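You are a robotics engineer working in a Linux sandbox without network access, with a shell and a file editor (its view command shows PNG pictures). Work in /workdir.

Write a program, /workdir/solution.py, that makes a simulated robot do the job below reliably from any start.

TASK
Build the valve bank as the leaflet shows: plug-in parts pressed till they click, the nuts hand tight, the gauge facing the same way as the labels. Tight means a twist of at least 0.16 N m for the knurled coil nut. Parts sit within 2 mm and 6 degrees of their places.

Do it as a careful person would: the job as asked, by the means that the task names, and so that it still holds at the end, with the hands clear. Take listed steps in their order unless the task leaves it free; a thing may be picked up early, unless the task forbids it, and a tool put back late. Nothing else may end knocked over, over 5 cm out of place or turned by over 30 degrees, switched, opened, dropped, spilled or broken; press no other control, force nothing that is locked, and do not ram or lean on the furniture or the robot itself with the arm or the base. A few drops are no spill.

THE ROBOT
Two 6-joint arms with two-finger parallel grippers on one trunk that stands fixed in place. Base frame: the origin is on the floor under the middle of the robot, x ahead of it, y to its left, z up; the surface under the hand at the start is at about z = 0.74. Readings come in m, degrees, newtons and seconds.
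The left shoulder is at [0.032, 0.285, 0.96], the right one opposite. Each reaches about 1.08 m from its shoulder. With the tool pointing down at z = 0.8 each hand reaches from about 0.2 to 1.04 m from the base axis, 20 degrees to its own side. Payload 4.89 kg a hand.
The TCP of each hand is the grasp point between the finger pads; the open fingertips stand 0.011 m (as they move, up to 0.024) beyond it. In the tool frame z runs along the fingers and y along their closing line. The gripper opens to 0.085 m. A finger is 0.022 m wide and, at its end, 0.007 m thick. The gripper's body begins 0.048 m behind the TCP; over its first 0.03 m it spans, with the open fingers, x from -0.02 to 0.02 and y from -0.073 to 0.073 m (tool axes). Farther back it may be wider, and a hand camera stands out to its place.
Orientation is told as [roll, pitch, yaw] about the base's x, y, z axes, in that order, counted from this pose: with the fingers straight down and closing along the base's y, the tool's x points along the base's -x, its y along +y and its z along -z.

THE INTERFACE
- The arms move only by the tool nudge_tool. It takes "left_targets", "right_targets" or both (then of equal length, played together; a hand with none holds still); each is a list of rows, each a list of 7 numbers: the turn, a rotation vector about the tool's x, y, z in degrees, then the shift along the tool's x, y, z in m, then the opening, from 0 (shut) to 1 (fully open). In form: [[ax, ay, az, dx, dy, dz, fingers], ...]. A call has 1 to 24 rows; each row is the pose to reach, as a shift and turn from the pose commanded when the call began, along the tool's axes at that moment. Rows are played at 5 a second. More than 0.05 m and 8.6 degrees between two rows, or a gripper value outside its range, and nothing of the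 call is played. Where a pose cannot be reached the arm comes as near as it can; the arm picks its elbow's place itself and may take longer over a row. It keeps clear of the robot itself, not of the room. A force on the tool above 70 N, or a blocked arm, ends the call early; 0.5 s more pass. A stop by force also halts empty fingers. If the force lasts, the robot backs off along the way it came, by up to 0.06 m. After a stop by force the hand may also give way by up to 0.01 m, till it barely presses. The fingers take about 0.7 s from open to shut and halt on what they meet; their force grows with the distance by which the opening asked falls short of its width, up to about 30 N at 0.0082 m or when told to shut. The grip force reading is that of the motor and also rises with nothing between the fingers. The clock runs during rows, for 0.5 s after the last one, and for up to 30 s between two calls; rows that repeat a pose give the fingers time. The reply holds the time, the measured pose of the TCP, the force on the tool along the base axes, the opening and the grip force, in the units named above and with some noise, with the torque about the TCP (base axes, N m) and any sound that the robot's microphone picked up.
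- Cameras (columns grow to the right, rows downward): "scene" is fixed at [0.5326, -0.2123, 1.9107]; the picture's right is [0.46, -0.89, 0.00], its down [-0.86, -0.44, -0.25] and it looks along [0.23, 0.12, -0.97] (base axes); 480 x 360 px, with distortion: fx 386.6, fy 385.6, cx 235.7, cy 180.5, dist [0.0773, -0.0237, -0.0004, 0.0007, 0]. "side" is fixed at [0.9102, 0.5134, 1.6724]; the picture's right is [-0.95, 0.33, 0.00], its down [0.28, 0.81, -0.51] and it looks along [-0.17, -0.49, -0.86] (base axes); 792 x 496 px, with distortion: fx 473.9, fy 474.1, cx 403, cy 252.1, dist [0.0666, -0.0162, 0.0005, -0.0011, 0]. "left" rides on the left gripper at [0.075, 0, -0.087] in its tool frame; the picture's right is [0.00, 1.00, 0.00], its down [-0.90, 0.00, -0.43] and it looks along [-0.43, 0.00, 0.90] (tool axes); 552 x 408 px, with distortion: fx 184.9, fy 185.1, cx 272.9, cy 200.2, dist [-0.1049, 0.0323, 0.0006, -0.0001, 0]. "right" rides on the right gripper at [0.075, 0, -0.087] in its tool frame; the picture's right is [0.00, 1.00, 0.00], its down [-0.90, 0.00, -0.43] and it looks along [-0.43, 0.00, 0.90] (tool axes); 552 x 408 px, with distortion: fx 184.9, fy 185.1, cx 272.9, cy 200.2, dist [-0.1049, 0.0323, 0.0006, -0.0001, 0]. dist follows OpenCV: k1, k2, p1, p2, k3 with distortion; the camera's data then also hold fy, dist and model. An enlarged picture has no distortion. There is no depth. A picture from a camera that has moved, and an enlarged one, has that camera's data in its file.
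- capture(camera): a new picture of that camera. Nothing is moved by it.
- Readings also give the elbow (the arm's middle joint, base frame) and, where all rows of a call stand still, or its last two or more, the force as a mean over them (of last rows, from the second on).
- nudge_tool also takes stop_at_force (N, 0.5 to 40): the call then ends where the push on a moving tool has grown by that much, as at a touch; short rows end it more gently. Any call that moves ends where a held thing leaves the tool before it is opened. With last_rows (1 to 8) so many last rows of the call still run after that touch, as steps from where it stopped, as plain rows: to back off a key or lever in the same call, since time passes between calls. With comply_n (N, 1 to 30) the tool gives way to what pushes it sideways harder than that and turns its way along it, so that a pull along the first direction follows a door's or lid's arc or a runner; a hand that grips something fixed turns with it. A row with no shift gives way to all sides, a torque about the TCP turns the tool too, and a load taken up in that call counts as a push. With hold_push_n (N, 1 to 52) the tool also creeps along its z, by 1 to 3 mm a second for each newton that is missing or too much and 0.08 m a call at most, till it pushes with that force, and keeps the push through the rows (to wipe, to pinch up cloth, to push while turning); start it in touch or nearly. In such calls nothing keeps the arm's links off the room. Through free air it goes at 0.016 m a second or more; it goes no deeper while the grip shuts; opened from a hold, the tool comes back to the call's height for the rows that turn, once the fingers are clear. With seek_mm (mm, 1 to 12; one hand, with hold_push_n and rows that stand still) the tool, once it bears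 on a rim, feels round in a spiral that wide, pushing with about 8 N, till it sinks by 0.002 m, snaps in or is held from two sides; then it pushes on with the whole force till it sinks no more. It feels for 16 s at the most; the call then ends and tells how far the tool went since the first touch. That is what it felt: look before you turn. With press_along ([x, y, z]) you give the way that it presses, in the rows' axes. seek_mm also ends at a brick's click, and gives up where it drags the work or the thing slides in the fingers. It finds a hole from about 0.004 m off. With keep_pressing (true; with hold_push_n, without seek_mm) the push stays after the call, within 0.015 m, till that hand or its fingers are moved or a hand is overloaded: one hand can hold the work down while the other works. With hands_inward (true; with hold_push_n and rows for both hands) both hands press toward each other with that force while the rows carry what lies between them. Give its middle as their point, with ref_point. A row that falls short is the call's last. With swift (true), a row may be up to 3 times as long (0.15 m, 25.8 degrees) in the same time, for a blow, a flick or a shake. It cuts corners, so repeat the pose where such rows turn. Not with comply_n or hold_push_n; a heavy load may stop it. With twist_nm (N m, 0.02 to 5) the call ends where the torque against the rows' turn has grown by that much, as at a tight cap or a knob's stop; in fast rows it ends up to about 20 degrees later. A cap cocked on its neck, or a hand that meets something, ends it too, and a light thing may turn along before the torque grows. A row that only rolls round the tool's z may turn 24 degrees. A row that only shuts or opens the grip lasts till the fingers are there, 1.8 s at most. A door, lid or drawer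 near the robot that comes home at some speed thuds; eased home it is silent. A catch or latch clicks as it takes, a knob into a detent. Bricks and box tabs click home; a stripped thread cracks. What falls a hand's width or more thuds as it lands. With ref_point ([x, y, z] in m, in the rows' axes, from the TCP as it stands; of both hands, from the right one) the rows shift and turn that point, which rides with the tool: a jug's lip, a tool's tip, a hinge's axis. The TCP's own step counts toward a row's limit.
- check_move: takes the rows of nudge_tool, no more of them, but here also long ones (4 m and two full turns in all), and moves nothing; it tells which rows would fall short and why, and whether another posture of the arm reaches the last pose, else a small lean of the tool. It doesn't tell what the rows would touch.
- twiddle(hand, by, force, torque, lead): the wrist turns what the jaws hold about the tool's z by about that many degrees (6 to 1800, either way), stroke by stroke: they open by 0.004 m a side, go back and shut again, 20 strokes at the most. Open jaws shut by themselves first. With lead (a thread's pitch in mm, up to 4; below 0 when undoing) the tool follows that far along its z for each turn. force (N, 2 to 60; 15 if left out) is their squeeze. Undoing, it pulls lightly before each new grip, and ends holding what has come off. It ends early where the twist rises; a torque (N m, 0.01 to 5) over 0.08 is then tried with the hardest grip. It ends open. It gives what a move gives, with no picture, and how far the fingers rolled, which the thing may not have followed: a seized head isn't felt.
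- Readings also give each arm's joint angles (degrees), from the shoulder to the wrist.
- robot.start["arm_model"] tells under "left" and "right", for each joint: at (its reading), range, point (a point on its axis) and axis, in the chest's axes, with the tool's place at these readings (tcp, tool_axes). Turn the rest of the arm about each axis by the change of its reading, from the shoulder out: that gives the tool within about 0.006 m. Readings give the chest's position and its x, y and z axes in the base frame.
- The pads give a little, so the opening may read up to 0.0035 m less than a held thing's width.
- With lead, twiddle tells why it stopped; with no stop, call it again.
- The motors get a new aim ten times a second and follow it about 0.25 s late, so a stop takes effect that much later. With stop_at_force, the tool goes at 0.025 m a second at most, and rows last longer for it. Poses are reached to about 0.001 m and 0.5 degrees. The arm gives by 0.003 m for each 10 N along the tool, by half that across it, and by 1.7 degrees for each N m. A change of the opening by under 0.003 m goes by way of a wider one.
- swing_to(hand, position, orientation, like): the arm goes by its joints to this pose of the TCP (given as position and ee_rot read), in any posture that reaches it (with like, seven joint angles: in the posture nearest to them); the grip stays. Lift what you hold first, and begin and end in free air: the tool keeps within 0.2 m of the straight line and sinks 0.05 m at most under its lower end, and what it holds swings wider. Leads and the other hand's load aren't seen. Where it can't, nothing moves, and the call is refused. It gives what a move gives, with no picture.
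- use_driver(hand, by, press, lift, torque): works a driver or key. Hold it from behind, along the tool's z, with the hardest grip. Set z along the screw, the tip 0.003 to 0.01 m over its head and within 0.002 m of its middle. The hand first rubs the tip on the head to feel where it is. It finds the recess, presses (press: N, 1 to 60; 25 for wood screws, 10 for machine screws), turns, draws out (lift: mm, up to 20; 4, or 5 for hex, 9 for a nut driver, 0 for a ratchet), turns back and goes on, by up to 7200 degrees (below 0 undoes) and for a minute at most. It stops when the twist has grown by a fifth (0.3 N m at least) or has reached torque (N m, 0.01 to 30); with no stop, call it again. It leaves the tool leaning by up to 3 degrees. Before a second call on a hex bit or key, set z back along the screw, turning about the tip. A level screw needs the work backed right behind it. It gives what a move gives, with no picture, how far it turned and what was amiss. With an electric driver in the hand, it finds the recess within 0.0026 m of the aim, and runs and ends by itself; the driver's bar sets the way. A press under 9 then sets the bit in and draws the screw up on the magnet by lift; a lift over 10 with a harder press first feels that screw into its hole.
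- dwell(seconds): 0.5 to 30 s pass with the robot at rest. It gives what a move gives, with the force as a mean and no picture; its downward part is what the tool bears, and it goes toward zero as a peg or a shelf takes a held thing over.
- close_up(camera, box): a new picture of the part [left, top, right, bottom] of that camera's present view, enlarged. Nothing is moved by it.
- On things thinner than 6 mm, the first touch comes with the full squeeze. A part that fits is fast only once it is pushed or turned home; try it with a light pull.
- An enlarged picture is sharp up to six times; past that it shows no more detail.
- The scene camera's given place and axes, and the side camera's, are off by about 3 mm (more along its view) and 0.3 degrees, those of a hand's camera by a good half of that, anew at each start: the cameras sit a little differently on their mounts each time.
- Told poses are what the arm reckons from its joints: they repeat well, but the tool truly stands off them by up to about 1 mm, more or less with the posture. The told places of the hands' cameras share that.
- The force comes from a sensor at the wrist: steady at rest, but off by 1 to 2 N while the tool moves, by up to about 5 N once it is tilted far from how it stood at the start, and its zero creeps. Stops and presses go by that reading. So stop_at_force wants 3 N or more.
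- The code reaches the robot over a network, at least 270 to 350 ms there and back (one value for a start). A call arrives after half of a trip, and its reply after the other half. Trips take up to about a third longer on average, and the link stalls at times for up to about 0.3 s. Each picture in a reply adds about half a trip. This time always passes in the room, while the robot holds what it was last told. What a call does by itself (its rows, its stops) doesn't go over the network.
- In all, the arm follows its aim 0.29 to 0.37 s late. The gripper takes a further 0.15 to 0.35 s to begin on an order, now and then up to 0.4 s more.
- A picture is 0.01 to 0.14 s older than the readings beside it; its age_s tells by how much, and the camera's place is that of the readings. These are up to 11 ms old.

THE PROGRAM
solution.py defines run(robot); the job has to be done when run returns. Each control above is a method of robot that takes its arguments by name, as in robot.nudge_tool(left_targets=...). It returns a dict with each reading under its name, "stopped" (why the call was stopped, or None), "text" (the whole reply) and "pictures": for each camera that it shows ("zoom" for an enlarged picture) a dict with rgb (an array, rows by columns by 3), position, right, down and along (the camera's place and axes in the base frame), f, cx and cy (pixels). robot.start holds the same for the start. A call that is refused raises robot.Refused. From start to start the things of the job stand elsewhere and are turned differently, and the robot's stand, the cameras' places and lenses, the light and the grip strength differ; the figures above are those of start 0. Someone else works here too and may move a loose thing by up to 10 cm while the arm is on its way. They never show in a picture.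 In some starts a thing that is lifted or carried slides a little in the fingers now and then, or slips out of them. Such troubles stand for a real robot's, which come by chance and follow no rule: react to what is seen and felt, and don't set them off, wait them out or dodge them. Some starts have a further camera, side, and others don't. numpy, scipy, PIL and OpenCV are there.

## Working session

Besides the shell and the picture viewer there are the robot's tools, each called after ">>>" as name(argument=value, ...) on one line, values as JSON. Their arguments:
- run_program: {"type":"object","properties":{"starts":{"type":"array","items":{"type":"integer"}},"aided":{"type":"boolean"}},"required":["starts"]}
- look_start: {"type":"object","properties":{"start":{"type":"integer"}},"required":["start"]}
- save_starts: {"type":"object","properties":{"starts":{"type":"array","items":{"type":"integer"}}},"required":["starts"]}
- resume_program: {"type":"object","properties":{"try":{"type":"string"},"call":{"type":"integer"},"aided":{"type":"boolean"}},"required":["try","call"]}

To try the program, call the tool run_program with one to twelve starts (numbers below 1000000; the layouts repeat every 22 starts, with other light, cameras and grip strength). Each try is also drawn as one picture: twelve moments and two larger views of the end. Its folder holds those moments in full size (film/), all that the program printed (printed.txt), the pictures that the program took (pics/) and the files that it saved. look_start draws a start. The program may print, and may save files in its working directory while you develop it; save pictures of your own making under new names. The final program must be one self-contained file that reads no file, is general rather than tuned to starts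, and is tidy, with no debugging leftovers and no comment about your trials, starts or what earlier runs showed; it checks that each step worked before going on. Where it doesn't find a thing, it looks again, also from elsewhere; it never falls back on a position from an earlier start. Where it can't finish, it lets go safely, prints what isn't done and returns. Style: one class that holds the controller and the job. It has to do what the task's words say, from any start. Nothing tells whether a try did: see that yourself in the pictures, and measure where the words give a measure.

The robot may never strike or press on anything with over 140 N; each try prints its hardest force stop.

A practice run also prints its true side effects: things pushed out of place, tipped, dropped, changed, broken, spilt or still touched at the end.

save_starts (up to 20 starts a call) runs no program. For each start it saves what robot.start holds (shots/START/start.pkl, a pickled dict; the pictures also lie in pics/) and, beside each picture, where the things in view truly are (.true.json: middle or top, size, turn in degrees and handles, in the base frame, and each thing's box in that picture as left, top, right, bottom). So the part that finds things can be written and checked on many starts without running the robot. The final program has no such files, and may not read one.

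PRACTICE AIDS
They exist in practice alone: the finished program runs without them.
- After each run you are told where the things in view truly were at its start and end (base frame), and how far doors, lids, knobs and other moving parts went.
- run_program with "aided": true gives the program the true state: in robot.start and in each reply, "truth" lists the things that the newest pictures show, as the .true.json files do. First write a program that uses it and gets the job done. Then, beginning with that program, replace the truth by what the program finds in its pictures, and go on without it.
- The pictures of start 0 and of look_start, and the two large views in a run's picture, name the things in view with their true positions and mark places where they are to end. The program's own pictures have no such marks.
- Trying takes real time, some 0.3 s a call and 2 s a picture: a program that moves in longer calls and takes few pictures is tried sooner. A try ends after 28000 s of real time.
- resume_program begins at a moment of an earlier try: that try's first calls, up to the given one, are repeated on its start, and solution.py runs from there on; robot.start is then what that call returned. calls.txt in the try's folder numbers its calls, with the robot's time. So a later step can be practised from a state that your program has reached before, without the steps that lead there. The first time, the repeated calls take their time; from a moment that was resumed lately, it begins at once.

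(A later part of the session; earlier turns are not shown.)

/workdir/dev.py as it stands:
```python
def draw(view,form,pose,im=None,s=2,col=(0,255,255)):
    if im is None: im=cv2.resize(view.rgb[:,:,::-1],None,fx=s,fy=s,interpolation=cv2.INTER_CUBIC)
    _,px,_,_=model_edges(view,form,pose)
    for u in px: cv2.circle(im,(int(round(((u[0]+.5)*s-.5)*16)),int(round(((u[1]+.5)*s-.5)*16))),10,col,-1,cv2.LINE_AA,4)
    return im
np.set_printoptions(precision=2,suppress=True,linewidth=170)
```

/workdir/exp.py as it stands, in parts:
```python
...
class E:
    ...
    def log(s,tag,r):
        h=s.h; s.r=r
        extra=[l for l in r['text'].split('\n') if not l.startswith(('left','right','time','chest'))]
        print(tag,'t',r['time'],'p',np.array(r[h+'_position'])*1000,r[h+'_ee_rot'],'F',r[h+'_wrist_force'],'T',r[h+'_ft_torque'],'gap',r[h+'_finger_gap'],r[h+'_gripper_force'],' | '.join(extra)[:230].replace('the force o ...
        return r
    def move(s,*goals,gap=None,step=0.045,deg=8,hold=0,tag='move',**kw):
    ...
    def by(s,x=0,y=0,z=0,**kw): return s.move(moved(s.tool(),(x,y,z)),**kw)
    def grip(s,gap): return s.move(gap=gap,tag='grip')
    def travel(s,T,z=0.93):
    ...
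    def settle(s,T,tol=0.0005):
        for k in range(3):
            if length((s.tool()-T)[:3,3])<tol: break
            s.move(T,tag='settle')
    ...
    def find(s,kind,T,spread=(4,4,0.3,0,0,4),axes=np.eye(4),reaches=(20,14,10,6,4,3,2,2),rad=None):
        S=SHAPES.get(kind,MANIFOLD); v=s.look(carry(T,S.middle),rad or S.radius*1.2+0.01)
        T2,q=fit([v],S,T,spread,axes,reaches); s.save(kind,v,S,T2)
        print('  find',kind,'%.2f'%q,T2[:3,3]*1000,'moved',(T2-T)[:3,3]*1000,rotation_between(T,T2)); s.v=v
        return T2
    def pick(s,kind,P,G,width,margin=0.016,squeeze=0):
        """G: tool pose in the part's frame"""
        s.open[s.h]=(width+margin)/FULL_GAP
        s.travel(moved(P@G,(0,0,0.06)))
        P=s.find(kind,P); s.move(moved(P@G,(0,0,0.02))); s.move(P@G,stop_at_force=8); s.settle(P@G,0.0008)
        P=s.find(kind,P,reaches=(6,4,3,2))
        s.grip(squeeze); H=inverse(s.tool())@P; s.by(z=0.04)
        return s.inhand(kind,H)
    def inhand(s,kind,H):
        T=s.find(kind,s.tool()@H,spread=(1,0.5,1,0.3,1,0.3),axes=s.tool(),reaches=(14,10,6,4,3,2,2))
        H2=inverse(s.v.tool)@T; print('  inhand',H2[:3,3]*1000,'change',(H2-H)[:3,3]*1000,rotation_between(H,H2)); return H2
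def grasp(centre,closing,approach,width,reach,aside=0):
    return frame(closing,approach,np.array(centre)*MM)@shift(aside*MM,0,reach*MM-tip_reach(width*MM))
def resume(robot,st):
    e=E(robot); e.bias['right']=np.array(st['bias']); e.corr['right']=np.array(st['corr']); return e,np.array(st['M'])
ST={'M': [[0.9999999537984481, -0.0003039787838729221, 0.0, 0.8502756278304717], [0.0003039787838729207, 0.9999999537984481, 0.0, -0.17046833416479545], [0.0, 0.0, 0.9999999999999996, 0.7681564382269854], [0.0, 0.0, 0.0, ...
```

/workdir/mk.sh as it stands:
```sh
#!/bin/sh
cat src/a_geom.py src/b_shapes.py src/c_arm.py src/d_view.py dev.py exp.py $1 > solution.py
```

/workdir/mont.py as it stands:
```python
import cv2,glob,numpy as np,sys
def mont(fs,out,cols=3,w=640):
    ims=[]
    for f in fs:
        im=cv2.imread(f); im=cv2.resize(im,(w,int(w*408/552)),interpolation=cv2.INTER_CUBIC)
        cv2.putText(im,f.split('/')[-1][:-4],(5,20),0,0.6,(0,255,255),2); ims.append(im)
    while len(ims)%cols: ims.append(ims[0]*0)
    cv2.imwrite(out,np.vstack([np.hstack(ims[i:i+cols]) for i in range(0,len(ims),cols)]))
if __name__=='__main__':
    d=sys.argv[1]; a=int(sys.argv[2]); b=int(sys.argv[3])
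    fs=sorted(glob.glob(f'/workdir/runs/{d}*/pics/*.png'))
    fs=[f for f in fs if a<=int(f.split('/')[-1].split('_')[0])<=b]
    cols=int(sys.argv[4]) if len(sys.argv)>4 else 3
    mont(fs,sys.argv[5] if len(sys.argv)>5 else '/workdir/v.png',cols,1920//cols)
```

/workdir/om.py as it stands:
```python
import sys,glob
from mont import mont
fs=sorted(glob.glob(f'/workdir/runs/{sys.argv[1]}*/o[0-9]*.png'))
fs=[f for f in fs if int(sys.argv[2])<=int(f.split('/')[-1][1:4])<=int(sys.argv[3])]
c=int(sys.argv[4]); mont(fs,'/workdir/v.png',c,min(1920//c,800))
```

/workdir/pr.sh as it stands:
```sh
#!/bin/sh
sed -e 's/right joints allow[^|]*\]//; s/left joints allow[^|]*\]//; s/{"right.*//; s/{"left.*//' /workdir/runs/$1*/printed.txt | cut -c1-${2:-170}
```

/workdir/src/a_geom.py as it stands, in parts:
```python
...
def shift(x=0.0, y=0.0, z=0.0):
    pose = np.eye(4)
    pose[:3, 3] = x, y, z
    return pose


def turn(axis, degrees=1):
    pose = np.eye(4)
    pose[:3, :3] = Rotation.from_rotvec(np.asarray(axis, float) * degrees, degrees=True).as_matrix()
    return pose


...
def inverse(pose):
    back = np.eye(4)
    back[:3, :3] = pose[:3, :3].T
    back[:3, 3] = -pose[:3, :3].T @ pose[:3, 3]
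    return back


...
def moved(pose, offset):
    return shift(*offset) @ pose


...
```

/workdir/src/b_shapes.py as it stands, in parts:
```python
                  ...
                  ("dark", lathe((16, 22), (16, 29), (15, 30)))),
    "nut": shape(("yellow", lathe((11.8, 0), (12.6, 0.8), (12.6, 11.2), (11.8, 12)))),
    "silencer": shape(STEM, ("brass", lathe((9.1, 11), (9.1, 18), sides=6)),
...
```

>>> resume_program(try="007_start4", call=71)

```text
start 4: the program ran to its end; ended at 155 s after 38 calls; force stops 0; side effects: vb nut2 is still touched; picture: runs/008_start4/film.png
truly, at the start (base frame, m): valve gasket middle [0.713, -0.107, 0.758], turned -88.0 degrees; valve gasket middle [0.715, -0.163, 0.758], turned -88.0 degrees; valve gasket middle [0.718, -0.219, 0.758], turned -88.0 degrees; valve gasket middle [0.72, -0.275, 0.758], turned -88.0 degrees; solenoid coil middle [0.983, 0.318, 0.755], turned -127.0 degrees; solenoid coil middle [0.845, 0.154, 0.755], turned 24.0 degrees; solenoid coil middle [0.982, -0.127, 0.755], turned -5.0 degrees; plug-in valve middle [0.657, 0.041, 0.773], turned -102.0 degrees; plug-in valve middle [0.645, 0.247, 0.773], turned -41.0 degrees; plug-in valve middle [0.92, 0.075, 0.773], turned 21.0 degrees; knurled coil nut middle [0.711, 0.294, 0.746], turned 106.0 degrees; knurled coil nut middle [0.839, 0.101, 0.746], turned 96.0 degrees; knurled coil nut middle [0.644, -0.029, 0.746], turned -37.0 degrees; blanking block middle [0.717, -0.396, 0.748], turned -147.0 degrees; manifold gauge middle [0.825, -0.409, 0.751], turned 80.0 degrees; supply coupling middle [0.648, -0.191, 0.758], turned -158.0 degrees
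truly, at the end (base frame, m): valve gasket middle [0.85, -0.084, 0.77], turned -90.0 degrees; valve gasket middle [0.715, -0.163, 0.758], turned -88.0 degrees; valve gasket middle [0.718, -0.219, 0.758], turned -88.0 degrees; valve gasket middle [0.85, -0.257, 0.77], turned -90.0 degrees; solenoid coil middle [0.983, 0.318, 0.755], turned -127.0 degrees; solenoid coil middle [0.845, 0.154, 0.755], turned 24.0 degrees; solenoid coil middle [1.029, -0.197, 0.755], turned -49.0 degrees; plug-in valve middle [0.85, -0.083, 0.804], turned -90.0 degrees; plug-in valve middle [0.645, 0.247, 0.773], turned -41.0 degrees; plug-in valve middle [0.92, 0.075, 0.773], turned 21.0 degrees; knurled coil nut middle [0.711, 0.294, 0.746], turned 106.0 degrees; knurled coil nut middle [0.839, 0.101, 0.746], turned 96.0 degrees; knurled coil nut middle [0.85, -0.083, 0.84], turned -158.0 degrees; blanking block middle [0.717, -0.396, 0.748], turned -147.0 degrees; manifold gauge middle [0.825, -0.409, 0.751], turned 80.0 degrees; supply coupling middle [0.648, -0.191, 0.758], turned -158.0 degrees
 coil 0.11 [850.44 -83.66 794.62] moved [ 0.19 -0.19 -2.53] [0. 0. 0.]
travel t 128.8 p [644.1 -29.6 826.1] [-0.3, -0.1, 0.2] F [0.1, -0.1, -0.3] T [0.02, 0.01, 0.04] gap 0.0407 0.0  
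  find nut 0.43 [643.89 -28.87 740.02] moved [-0.11  0.13  0.02] [0.  0.  0.5]
move t 130.6 p [643.6 -28.7 785.8] [0.2, 0.1, 0.2] F [0.1, 0.0, -0.3] T [0.01, 0.0, 0.02] gap 0.0407 0.0  
move t 132.4 p [643.7 -29.  764.5] [-0.3, 0.0, 0.7] F [0.4, 0.0, 0.2] T [0.01, 0.03, 0.03] gap 0.0407 0.0  
settle t 133.6 p [644.5 -28.7 765.6] [0.2, 0.1, 0.7] F [-0.1, 0.2, -0.7] T [-0.02, -0.02, 0.03] gap 0.0412 0.0  
  find nut 0.46 [644.23 -29.02 740.05] moved [ 0.34 -0.15  0.04] [0.   0.   0.39]
grip t 135.7 p [644.5 -28.7 765.6] [0.2, 0.1, 0.7] F [-0.1, 0.1, -0.6] T [-0.01, -0.01, 0.03] gap 0.026 21.7  
move t 136.8 p [644.  -29.1 805.3] [0.2, 0.1, 0.7] F [0.3, -0.2, -0.6] T [0.01, 0.04, 0.01] gap 0.026 21.6  
  find nut 0.35 [643.91 -29.33 780.73] moved [0.17 0.09 0.98] [ 0.01 -0.28 -0.  ]
  inhand [ 0.12 -0.61 24.69] change [-0.1  -0.2  -0.85] [-0.05 -0.34 -0.03]
travel t 142.4 p [848.9 -84.1 873. ] [0.0, 0.4, 119.3] F [-0.2, -0.1, -0.5] T [0.01, -0.02, 0.02] gap 0.026 22.4  
  find nut 0.49 [849.52 -84.36 849.07] moved [-0.06 -0.3   0.76] [0.03 0.03 0.  ]
  inhand [ 0.36 -0.04 24.01] change [ 0.23  0.57 -0.68] [ 0.04 -0.06  0.01]
settle t 144.1 p [850.5 -83.5 865.2] [0.1, 0.9, 120.1] F [0.3, 0.3, -0.6] T [-0.06, 0.04, 0.02] gap 0.026 21.5  
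seat tool z [850.   -82.96 851.17]
move t 145.6 p [850.1 -82.8 860. ] [0.1, 0.6, 120.1] F [-0.2, -0.6, 1.0] T [0.04, 0.01, 0.02] gap 0.026 21.0 stopped in row 1 (right hand): FORCE 
  find nut 0.64 [851.21 -84.35 837.83] moved [ 0.8  -1.02  1.84] [ 0.33  0.19 -0.  ]
  inhand [ 1.83  0.11 22.29] change [ 1.47  0.15 -1.72] [ 0.03 -0.43 -0.  ]
turn t 147.6 p [850.3 -82.8 859.8] [-0.3, 0.5, 72.1] F [-1.4, -0.4, 5.5] T [-0.03, -0.04, 0.04] gap 0.026 22.0  
turn t 149.2 p [850.4 -82.8 859.6] [-0.5, 0.1, 24.1] F [-1.4, -0.8, 4.9] T [0.02, -0.03, 0.05] gap 0.026 21.4  
turn t 150.8 p [850.2 -82.9 859.4] [-0.4, -0.3, -24.0] F [-0.9, -0.8, 3.5] T [0.02, -0.01, 0.04] gap 0.026 21.7  
turn t 152.4 p [850.1 -83.1 859.2] [-0.2, -0.4, -72.0] F [-0.7, -0.7, 3.2] T [0.04, 0.02, 0.04] gap 0.026 21.7  
turn t 154.1 p [850. -83. 859.] [0.1, -0.4, -119.8] F [-0.4, -0.2, 3.1] T [0.03, 0.01, 0.04] gap 0.026 22.1  
  find nut 0.85 [851.4  -80.96 837.68] moved [0.43 0.66 0.98] [-0.19  0.1   0.  ]
  inhand [ 2.33 -0.03 21.57] change [ 0.5  -0.14 -0.72] [ 0.02 -0.21 -0.08]
```

```bash
cd /workdir && ./pr.sh 008 150 | head -22; cat runs/008*/calls.txt | tail -42 | tr '\n' ';'; python3 om.py 008 1 19 4
```

```text
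travel t 104.0 p [ 977.6 -127.6  830. ] [0.0, -19.7, 8.0] F [0.0, -0.3, -0.4] T [0.05, -0.04, 0.04] gap 0.0476 0.0  
  find coil 0.61 [ 983.09 -126.81  740.  ] moved [1.09 0.19 0.  ] [0.   0.   1.44]
move t 105.8 p [ 977.7 -127.8  791.9] [0.0, -20.3, 9.5] F [0.2, -1.2, 2.4] T [0.01, -0.06, 0.07] gap 0.048 0.2  
move t 107.6 p [ 978.4 -127.2  768.5] [0.0, -19.6, 9.5] F [-0.3, -0.3, 0.0] T [0.04, -0.05, 0.04] gap 0.0476 0.1  
settle t 108.8 p [ 978.7 -128.3  770.8] [0.1, -20.2, 9.5] F [-0.3, -0.4, -0.6] T [0.06, -0.09, 0.04] gap 0.0476 0.1  
settle t 110.0 p [ 978.4 -127.3  770.4] [0.1, -20.2, 9.5] F [0.0, -0.6, -0.3] T [0.09, -0.04, 0.04] gap 0.0476 0.0  
  find coil 0.07 [ 986.13 -127.8   740.05] moved [ 3.04 -0.99  0.05] [0.   0.   0.07]
grip t 112.7 p [ 978.4 -127.2  770.3] [0.1, -20.2, 9.4] F [0.0, -0.4, -0.4] T [0.06, -0.05, 0.05] gap 0.0 18.1  
move t 113.9 p [ 978.  -127.4  809.8] [0.1, -20.2, 9.4] F [-0.5, -0.1, -0.2] T [0.02, -0.09, 0.02] gap 0.0 17.3  
  find coil 0.19 [ 987.76 -127.56  782.18] moved [2.03 0.44 2.63] [-0.08  0.47 -0.  ]
  inhand [ 0.97 -2.1  29.75] change [-2.41 -0.2  -1.24] [-0.04  0.37 -0.05]
travel t 117.1 p [841.2 -79.9 875.8] [-0.2, -20.4, -0.4] F [-0.4, -0.4, -0.8] T [0.04, -0.11, 0.05] gap 0.0 18.0  
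  find coil 0.16 [851.   -82.11 848.02] moved [0.35 0.06 0.44] [-0.    0.08 -0.  ]
  inhand [ 0.91 -2.25 29.7 ] change [-0.05 -0.15 -0.05] [-0.05 -0.04  0.02]
settle t 118.7 p [840.8 -81.1 870.1] [0.0, -20.8, 0.1] F [-0.2, -0.2, 0.0] T [0.03, -0.04, 0.03] gap 0.0 18.4  
settle t 119.9 p [840.8 -81.1 868.9] [0.3, -20.2, -0.1] F [-0.1, -0.3, 0.0] T [0.02, -0.04, 0.05] gap 0.0 18.2  
seat tool z [840.69 -81.21 825.29]
move t 121.6 p [841.  -81.1 860.8] [0.3, -20.2, 0.0] F [-0.5, -0.3, 0.8] T [0.06, -0.06, 0.04] gap 0.0 17.7 stopped in row 1 (right hand): FORCE 
grip t 123.4 p [840.6 -81.3 860.8] [0.3, -20.2, -0.3] F [-0.4, -0.5, -0.3] T [0.08, -0.09, 0.06] gap 0.044 0.1  
move t 124.8 p [840.5 -81.3 919.9] [0.3, -20.2, -0.4] F [-0.4, -0.7, -0.2] T [0.1, -0.07, 0.04] gap 0.044 0.0  
  find coil 0.11 [850.44 -83.66 794.62] moved [ 0.19 -0.19 -2.53] [0. 0. 0.]
travel t 128.8 p [644.1 -29.6 826.1] [-0.3, -0.1, 0.2] F [0.1, -0.1, -0.3] T [0.02, 0.01, 0.04] gap 0.0407 0.0  
68 95.7 s nudge_tool;69 97.3 s nudge_tool;70 99.8 s nudge_tool;71 101.2 s nudge_tool;72 104.0 s nudge_tool;73 104.2 s close_up;74 105.8 s nudge_tool;75 107.6 s nudge_tool;76 108.8 s nudge_tool;77 110.0 s nudge_tool;78 110.3 s close_up;79 112.7 s nudge_tool;80 113.9 s nudge_tool;81 114.2 s close_up;82 117.1 s nudge_tool;83 117.3 s close_up;84 118.7 s nudge_tool;85 119.9 s nudge_tool;86 121.6 s nudge_tool;87 123.4 s nudge_tool;88 124.8 s nudge_tool;89 125.1 s close_up;90 128.8 s nudge_tool;91 129.0 s close_up;92 130.6 s nudge_tool;93 132.4 s nudge_tool;94 133.6 s nudge_tool;95 133.9 s close_up;96 135.7 s nudge_tool;97 136.8 s nudge_tool;98 137.1 s close_up;99 142.4 s nudge_tool;100 142.7 s close_up;101 144.1 s nudge_tool;102 145.6 s nudge_tool;103 145.9 s close_up;104 147.6 s nudge_tool;105 149.2 s nudge_tool;106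 150.8 s nudge_tool;107 152.4 s nudge_tool;108 154.1 s nudge_tool;109 154.4 s close_up;
```

View /workdir/v.png

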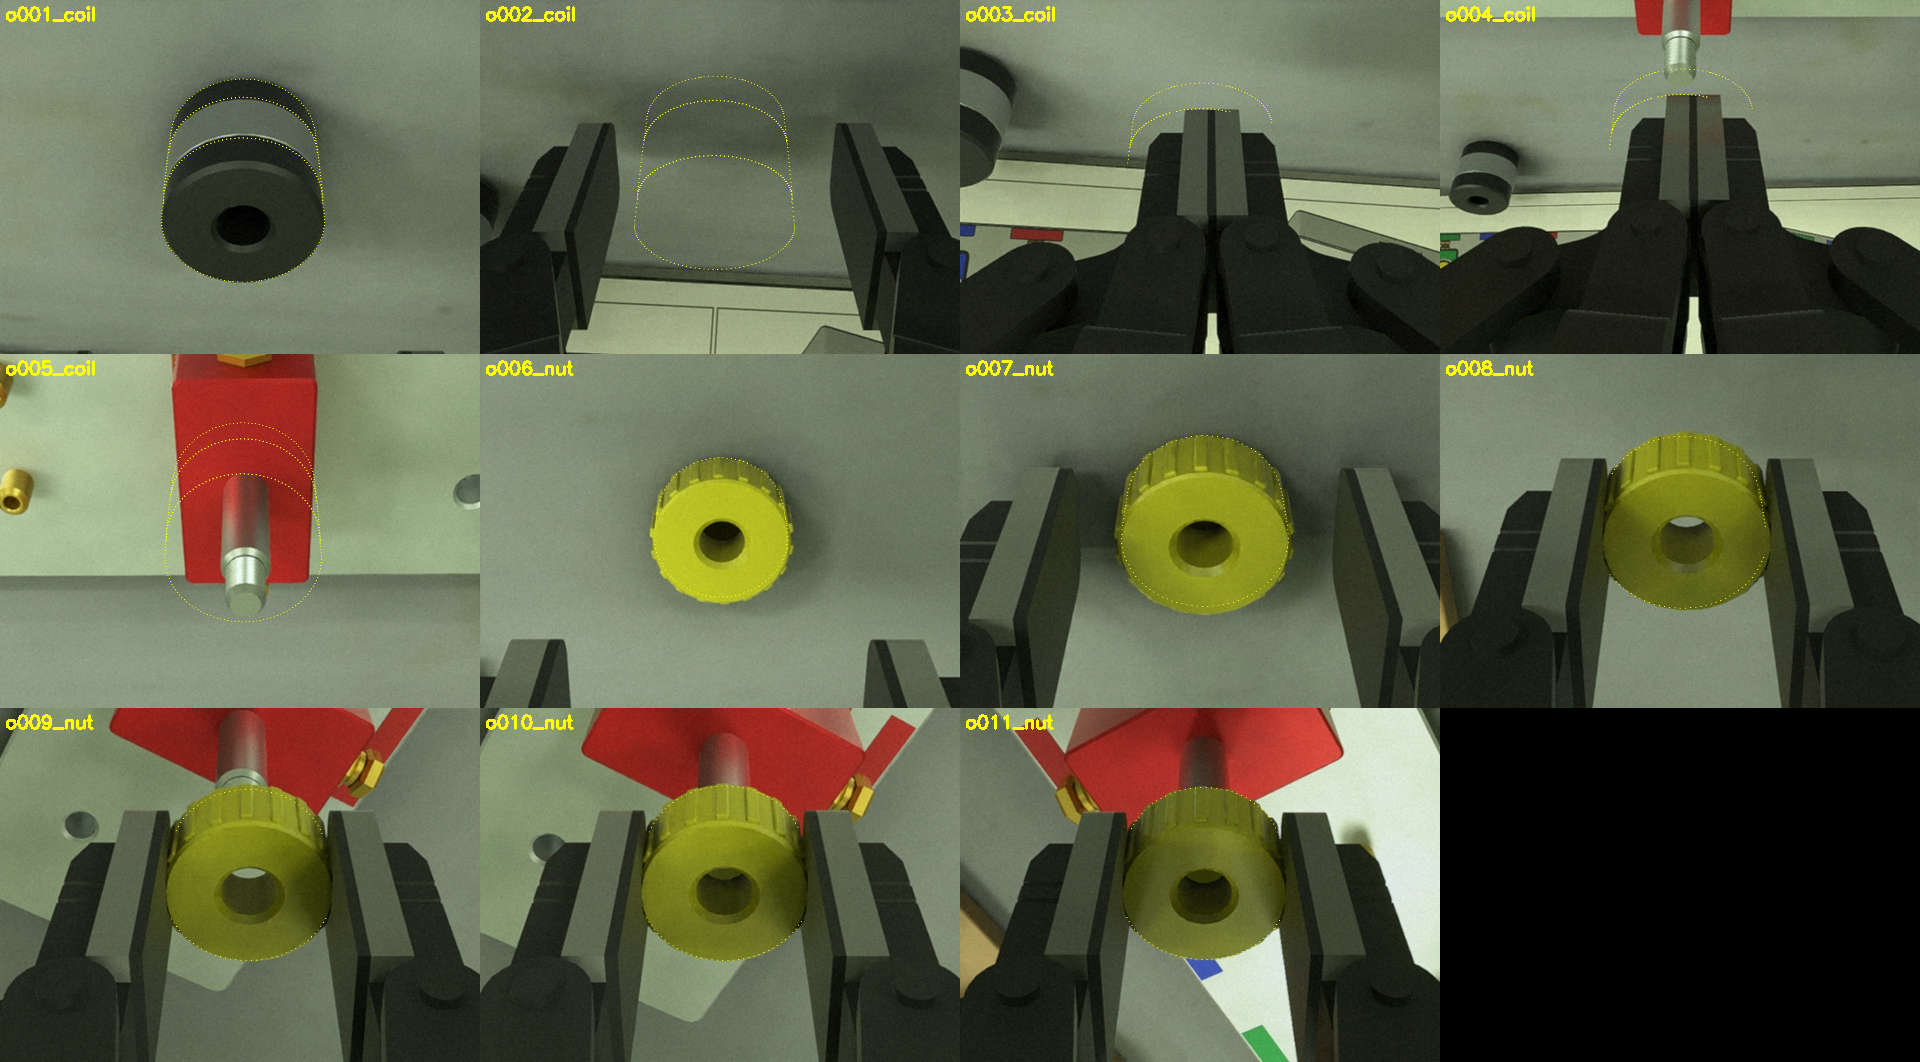

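```bash
cd /workdir && sed -i 's/lathe((11.8, 0), (12.6, 0.8), (12.6, 11.2), (11.8, 12))))/lathe((12.3, 0), (12.8, 0.5), (12.8, 11.5), (12.3, 12))), marks=[circle(5.3, 12)])/' src/b_shapes.py && cat > e2.py <<'E'
def run(robot):
    e,M=resume(robot,ST)
    a=np.radians(28); e.by(z=0.05)
    H=e.pick('coil',shift(1.029,-0.197,0.74)@turn(Z,5),grasp((0,0,17),Y,(np.sin(a),0,-np.cos(a)),32,9),0.032)
    seat=M@shift(0,0.087,0.029)
    e.travel(moved(seat,(0,0,0.05))@inverse(H),0.92); e.inhand('coil',H)
    e.settle(moved(seat,(0,0,0.044))@inverse(H),0.0008); print('seat tool z',(seat@inverse(H))[:3,3]*1000)
    e.move(moved(seat,(0,0,-0.003))@inverse(H),stop_at_force=5)
    e.grip(0.044); e.by(z=0.06); e.find('coil',seat,spread=(2,2,4,0,0,0))
    H=e.pick('nut',shift(0.644,-0.029,0.74),grasp((0,0,6),Y,-Z,25.5,4.5),0.0255)
    seat=M@shift(0,0.087,0.059)
    e.travel(moved(seat,(0,0,0.02))@inverse(H),0.9); e.inhand('nut',H)
    e.settle(moved(seat,(0,0,0.014))@inverse(H),0.0008); print('seat tool z',(seat@inverse(H))[:3,3]*1000)
    e.move(moved(seat,(0,0,-0.003))@inverse(H),stop_at_force=4)
    for k in range(3):
        t=time.time(); r=robot.twiddle(hand='right',by=1440,lead=1.5,torque=0.2,force=15); print(r['text'].split('\n')[0],time.time()-t); e.log('twiddle',r)
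        e.find('nut',seat,spread=(1,1,6,0,0,0))
        if 'twist' in r['text'] : break
    e.open['right']=0.45; e.by(z=0.05); e.find('nut',seat,spread=(0.3,0.3,6,0,0,0))
E
./mk.sh e2.py
```

```text
(no output)
```

>>> resume_program(try="008_start4", call=77)

```text
start 4: the program ran to its end; ended at 326 s after 36 calls; force stops 0; side effects: none; picture: runs/009_start4/film.png
truly, at the start (base frame, m): valve gasket middle [0.713, -0.107, 0.758], turned -88.0 degrees; valve gasket middle [0.715, -0.163, 0.758], turned -88.0 degrees; valve gasket middle [0.718, -0.219, 0.758], turned -88.0 degrees; valve gasket middle [0.72, -0.275, 0.758], turned -88.0 degrees; solenoid coil middle [0.983, 0.318, 0.755], turned -127.0 degrees; solenoid coil middle [0.845, 0.154, 0.755], turned 24.0 degrees; solenoid coil middle [0.982, -0.127, 0.755], turned -5.0 degrees; plug-in valve middle [0.657, 0.041, 0.773], turned -102.0 degrees; plug-in valve middle [0.645, 0.247, 0.773], turned -41.0 degrees; plug-in valve middle [0.92, 0.075, 0.773], turned 21.0 degrees; knurled coil nut middle [0.711, 0.294, 0.746], turned 106.0 degrees; knurled coil nut middle [0.839, 0.101, 0.746], turned 96.0 degrees; knurled coil nut middle [0.644, -0.029, 0.746], turned -37.0 degrees; blanking block middle [0.717, -0.396, 0.748], turned -147.0 degrees; manifold gauge middle [0.825, -0.409, 0.751], turned 80.0 degrees; supply coupling middle [0.648, -0.191, 0.758], turned -158.0 degrees
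truly, at the end (base frame, m): valve gasket middle [0.85, -0.084, 0.77], turned -90.0 degrees; valve gasket middle [0.715, -0.163, 0.758], turned -88.0 degrees; valve gasket middle [0.718, -0.219, 0.758], turned -88.0 degrees; valve gasket middle [0.85, -0.257, 0.77], turned -90.0 degrees; solenoid coil middle [0.983, 0.318, 0.755], turned -127.0 degrees; solenoid coil middle [0.845, 0.154, 0.755], turned 24.0 degrees; solenoid coil middle [0.85, -0.083, 0.812], turned -56.0 degrees; plug-in valve middle [0.85, -0.083, 0.804], turned -90.0 degrees; plug-in valve middle [0.645, 0.247, 0.773], turned -41.0 degrees; plug-in valve middle [0.92, 0.075, 0.773], turned 21.0 degrees; knurled coil nut middle [0.711, 0.294, 0.746], turned 106.0 degrees; knurled coil nut middle [0.839, 0.101, 0.746], turned 96.0 degrees; knurled coil nut middle [0.85, -0.083, 0.833], turned -49.0 degrees; blanking block middle [0.717, -0.396, 0.748], turned -147.0 degrees; manifold gauge middle [0.825, -0.409, 0.751], turned 80.0 degrees; supply coupling middle [0.648, -0.191, 0.758], turned -158.0 degrees
] T [0.01, -0.03, 0.03] gap 0.0412 0.1  
  find nut 0.55 [645.15 -29.05 740.06] moved [ 1.15 -0.05  0.06] [0.   0.   0.83]
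move t 139.9 p [646.  -29.1 784.2] [-0.1, -0.1, 0.6] F [0.0, 0.0, -0.5] T [0.01, -0.01, 0.03] gap 0.0412 0.0  
move t 141.6 p [645.2 -29.4 766.1] [-0.2, 0.0, 1.1] F [0.1, 0.0, -0.3] T [0.0, 0.01, 0.02] gap 0.0412 0.0  
  find nut 0.61 [644.89 -28.94 740.16] moved [-0.26  0.12  0.1 ] [0.   0.   0.21]
grip t 143.7 p [645.3 -29.4 766. ] [-0.2, 0.0, 1.1] F [0.2, 0.0, -0.1] T [0.0, 0.02, 0.02] gap 0.026 21.5  
move t 144.9 p [645.4 -29.5 805.9] [-0.2, 0.0, 1.1] F [-0.2, -0.1, -0.4] T [0.01, -0.01, 0.0] gap 0.026 21.8  
  find nut 0.80 [644.32 -29.19 781.64] moved [-0.67 -0.15  1.57] [-0.01  0.24 -0.  ]
  inhand [ 1.14  0.08 24.84] change [ 0.74 -0.48 -0.99] [ 0.03  0.2  -0.04]
travel t 149.0 p [850.8 -84.  871.8] [0.0, -0.4, -0.1] F [-0.2, -0.3, -0.3] T [0.05, -0.05, 0.03] gap 0.026 21.6  
  find nut 0.82 [849.18 -83.65 847.76] moved [-0.66  0.27  0.81] [-0.01  0.54 -0.  ]
  inhand [ 1.59  0.07 24.25] change [ 0.45 -0.01 -0.59] [0.04 0.51 0.04]
settle t 150.7 p [851.8 -83.4 866.4] [-0.1, 0.0, -0.1] F [0.0, 0.1, -0.1] T [-0.02, 0.0, 0.03] gap 0.026 22.0  
seat tool z [851.3  -83.47 852.01]
move t 152.2 p [851.2 -83.8 860.4] [-0.1, 0.0, -0.1] F [0.3, 0.2, 0.6] T [0.0, 0.01, 0.01] gap 0.026 22.0 stopped in row 1 (right hand): FORCE 
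time: 220.3 66.3879451751709
twiddle t 220.3 p [850.4 -83.7 859.2] [-0.7, -0.5, -139.8] F [0.0, -0.6, -0.4] T [0.08, 0.0, 0.0] gap 0.0388 0.0 fingers rolled: 1040.0 | strokes: 7 {'fingers rolled': 1040.0, 'strokes': 7}
  find nut 0.83 [851.37 -82.49 833.21] moved [1.12 0.98 6.06] [0. 0. 0.]
time: 285.4 70.85597968101501
twiddle t 285.4 p [850.  -83.5 856.6] [-0.6, -0.3, -139.1] F [0.0, -0.6, -0.6] T [0.08, 0.02, 0.03] gap 0.0388 0.1 fingers rolled: 900.0 | strokes: 6 {'fingers rolled': 900.0, 'strokes': 6}
  find nut 0.82 [851.47 -82.31 830.22] moved [1.22 1.16 3.06] [0. 0. 0.]
time: 323.9 37.907735109329224
twiddle t 323.9 p [850.1 -83.9 856.4] [0.7, -0.1, 36.9] F [-0.2, -0.8, -0.7] T [0.11, -0.03, 0.01] gap 0.0388 0.1 fingers rolled: 224.0 | strokes: 4 | stopped: the twist at the wrist rose to the torque asked for {'fingers rolled': 224.0, 'strokes': 4}
  find nut 0.82 [849.61 -83.75 828.99] moved [-0.64 -0.28  1.83] [0. 0. 0.]
move t 325.7 p [850.4 -83.9 907. ] [0.6, -0.1, 36.9] F [0.1, -0.5, -0.8] T [0.07, 0.02, -0.01] gap 0.0388 0.0  
  find nut 0.56 [850.17 -83.58 828.81] moved [-0.08 -0.11  1.66] [0. 0. 0.]
```

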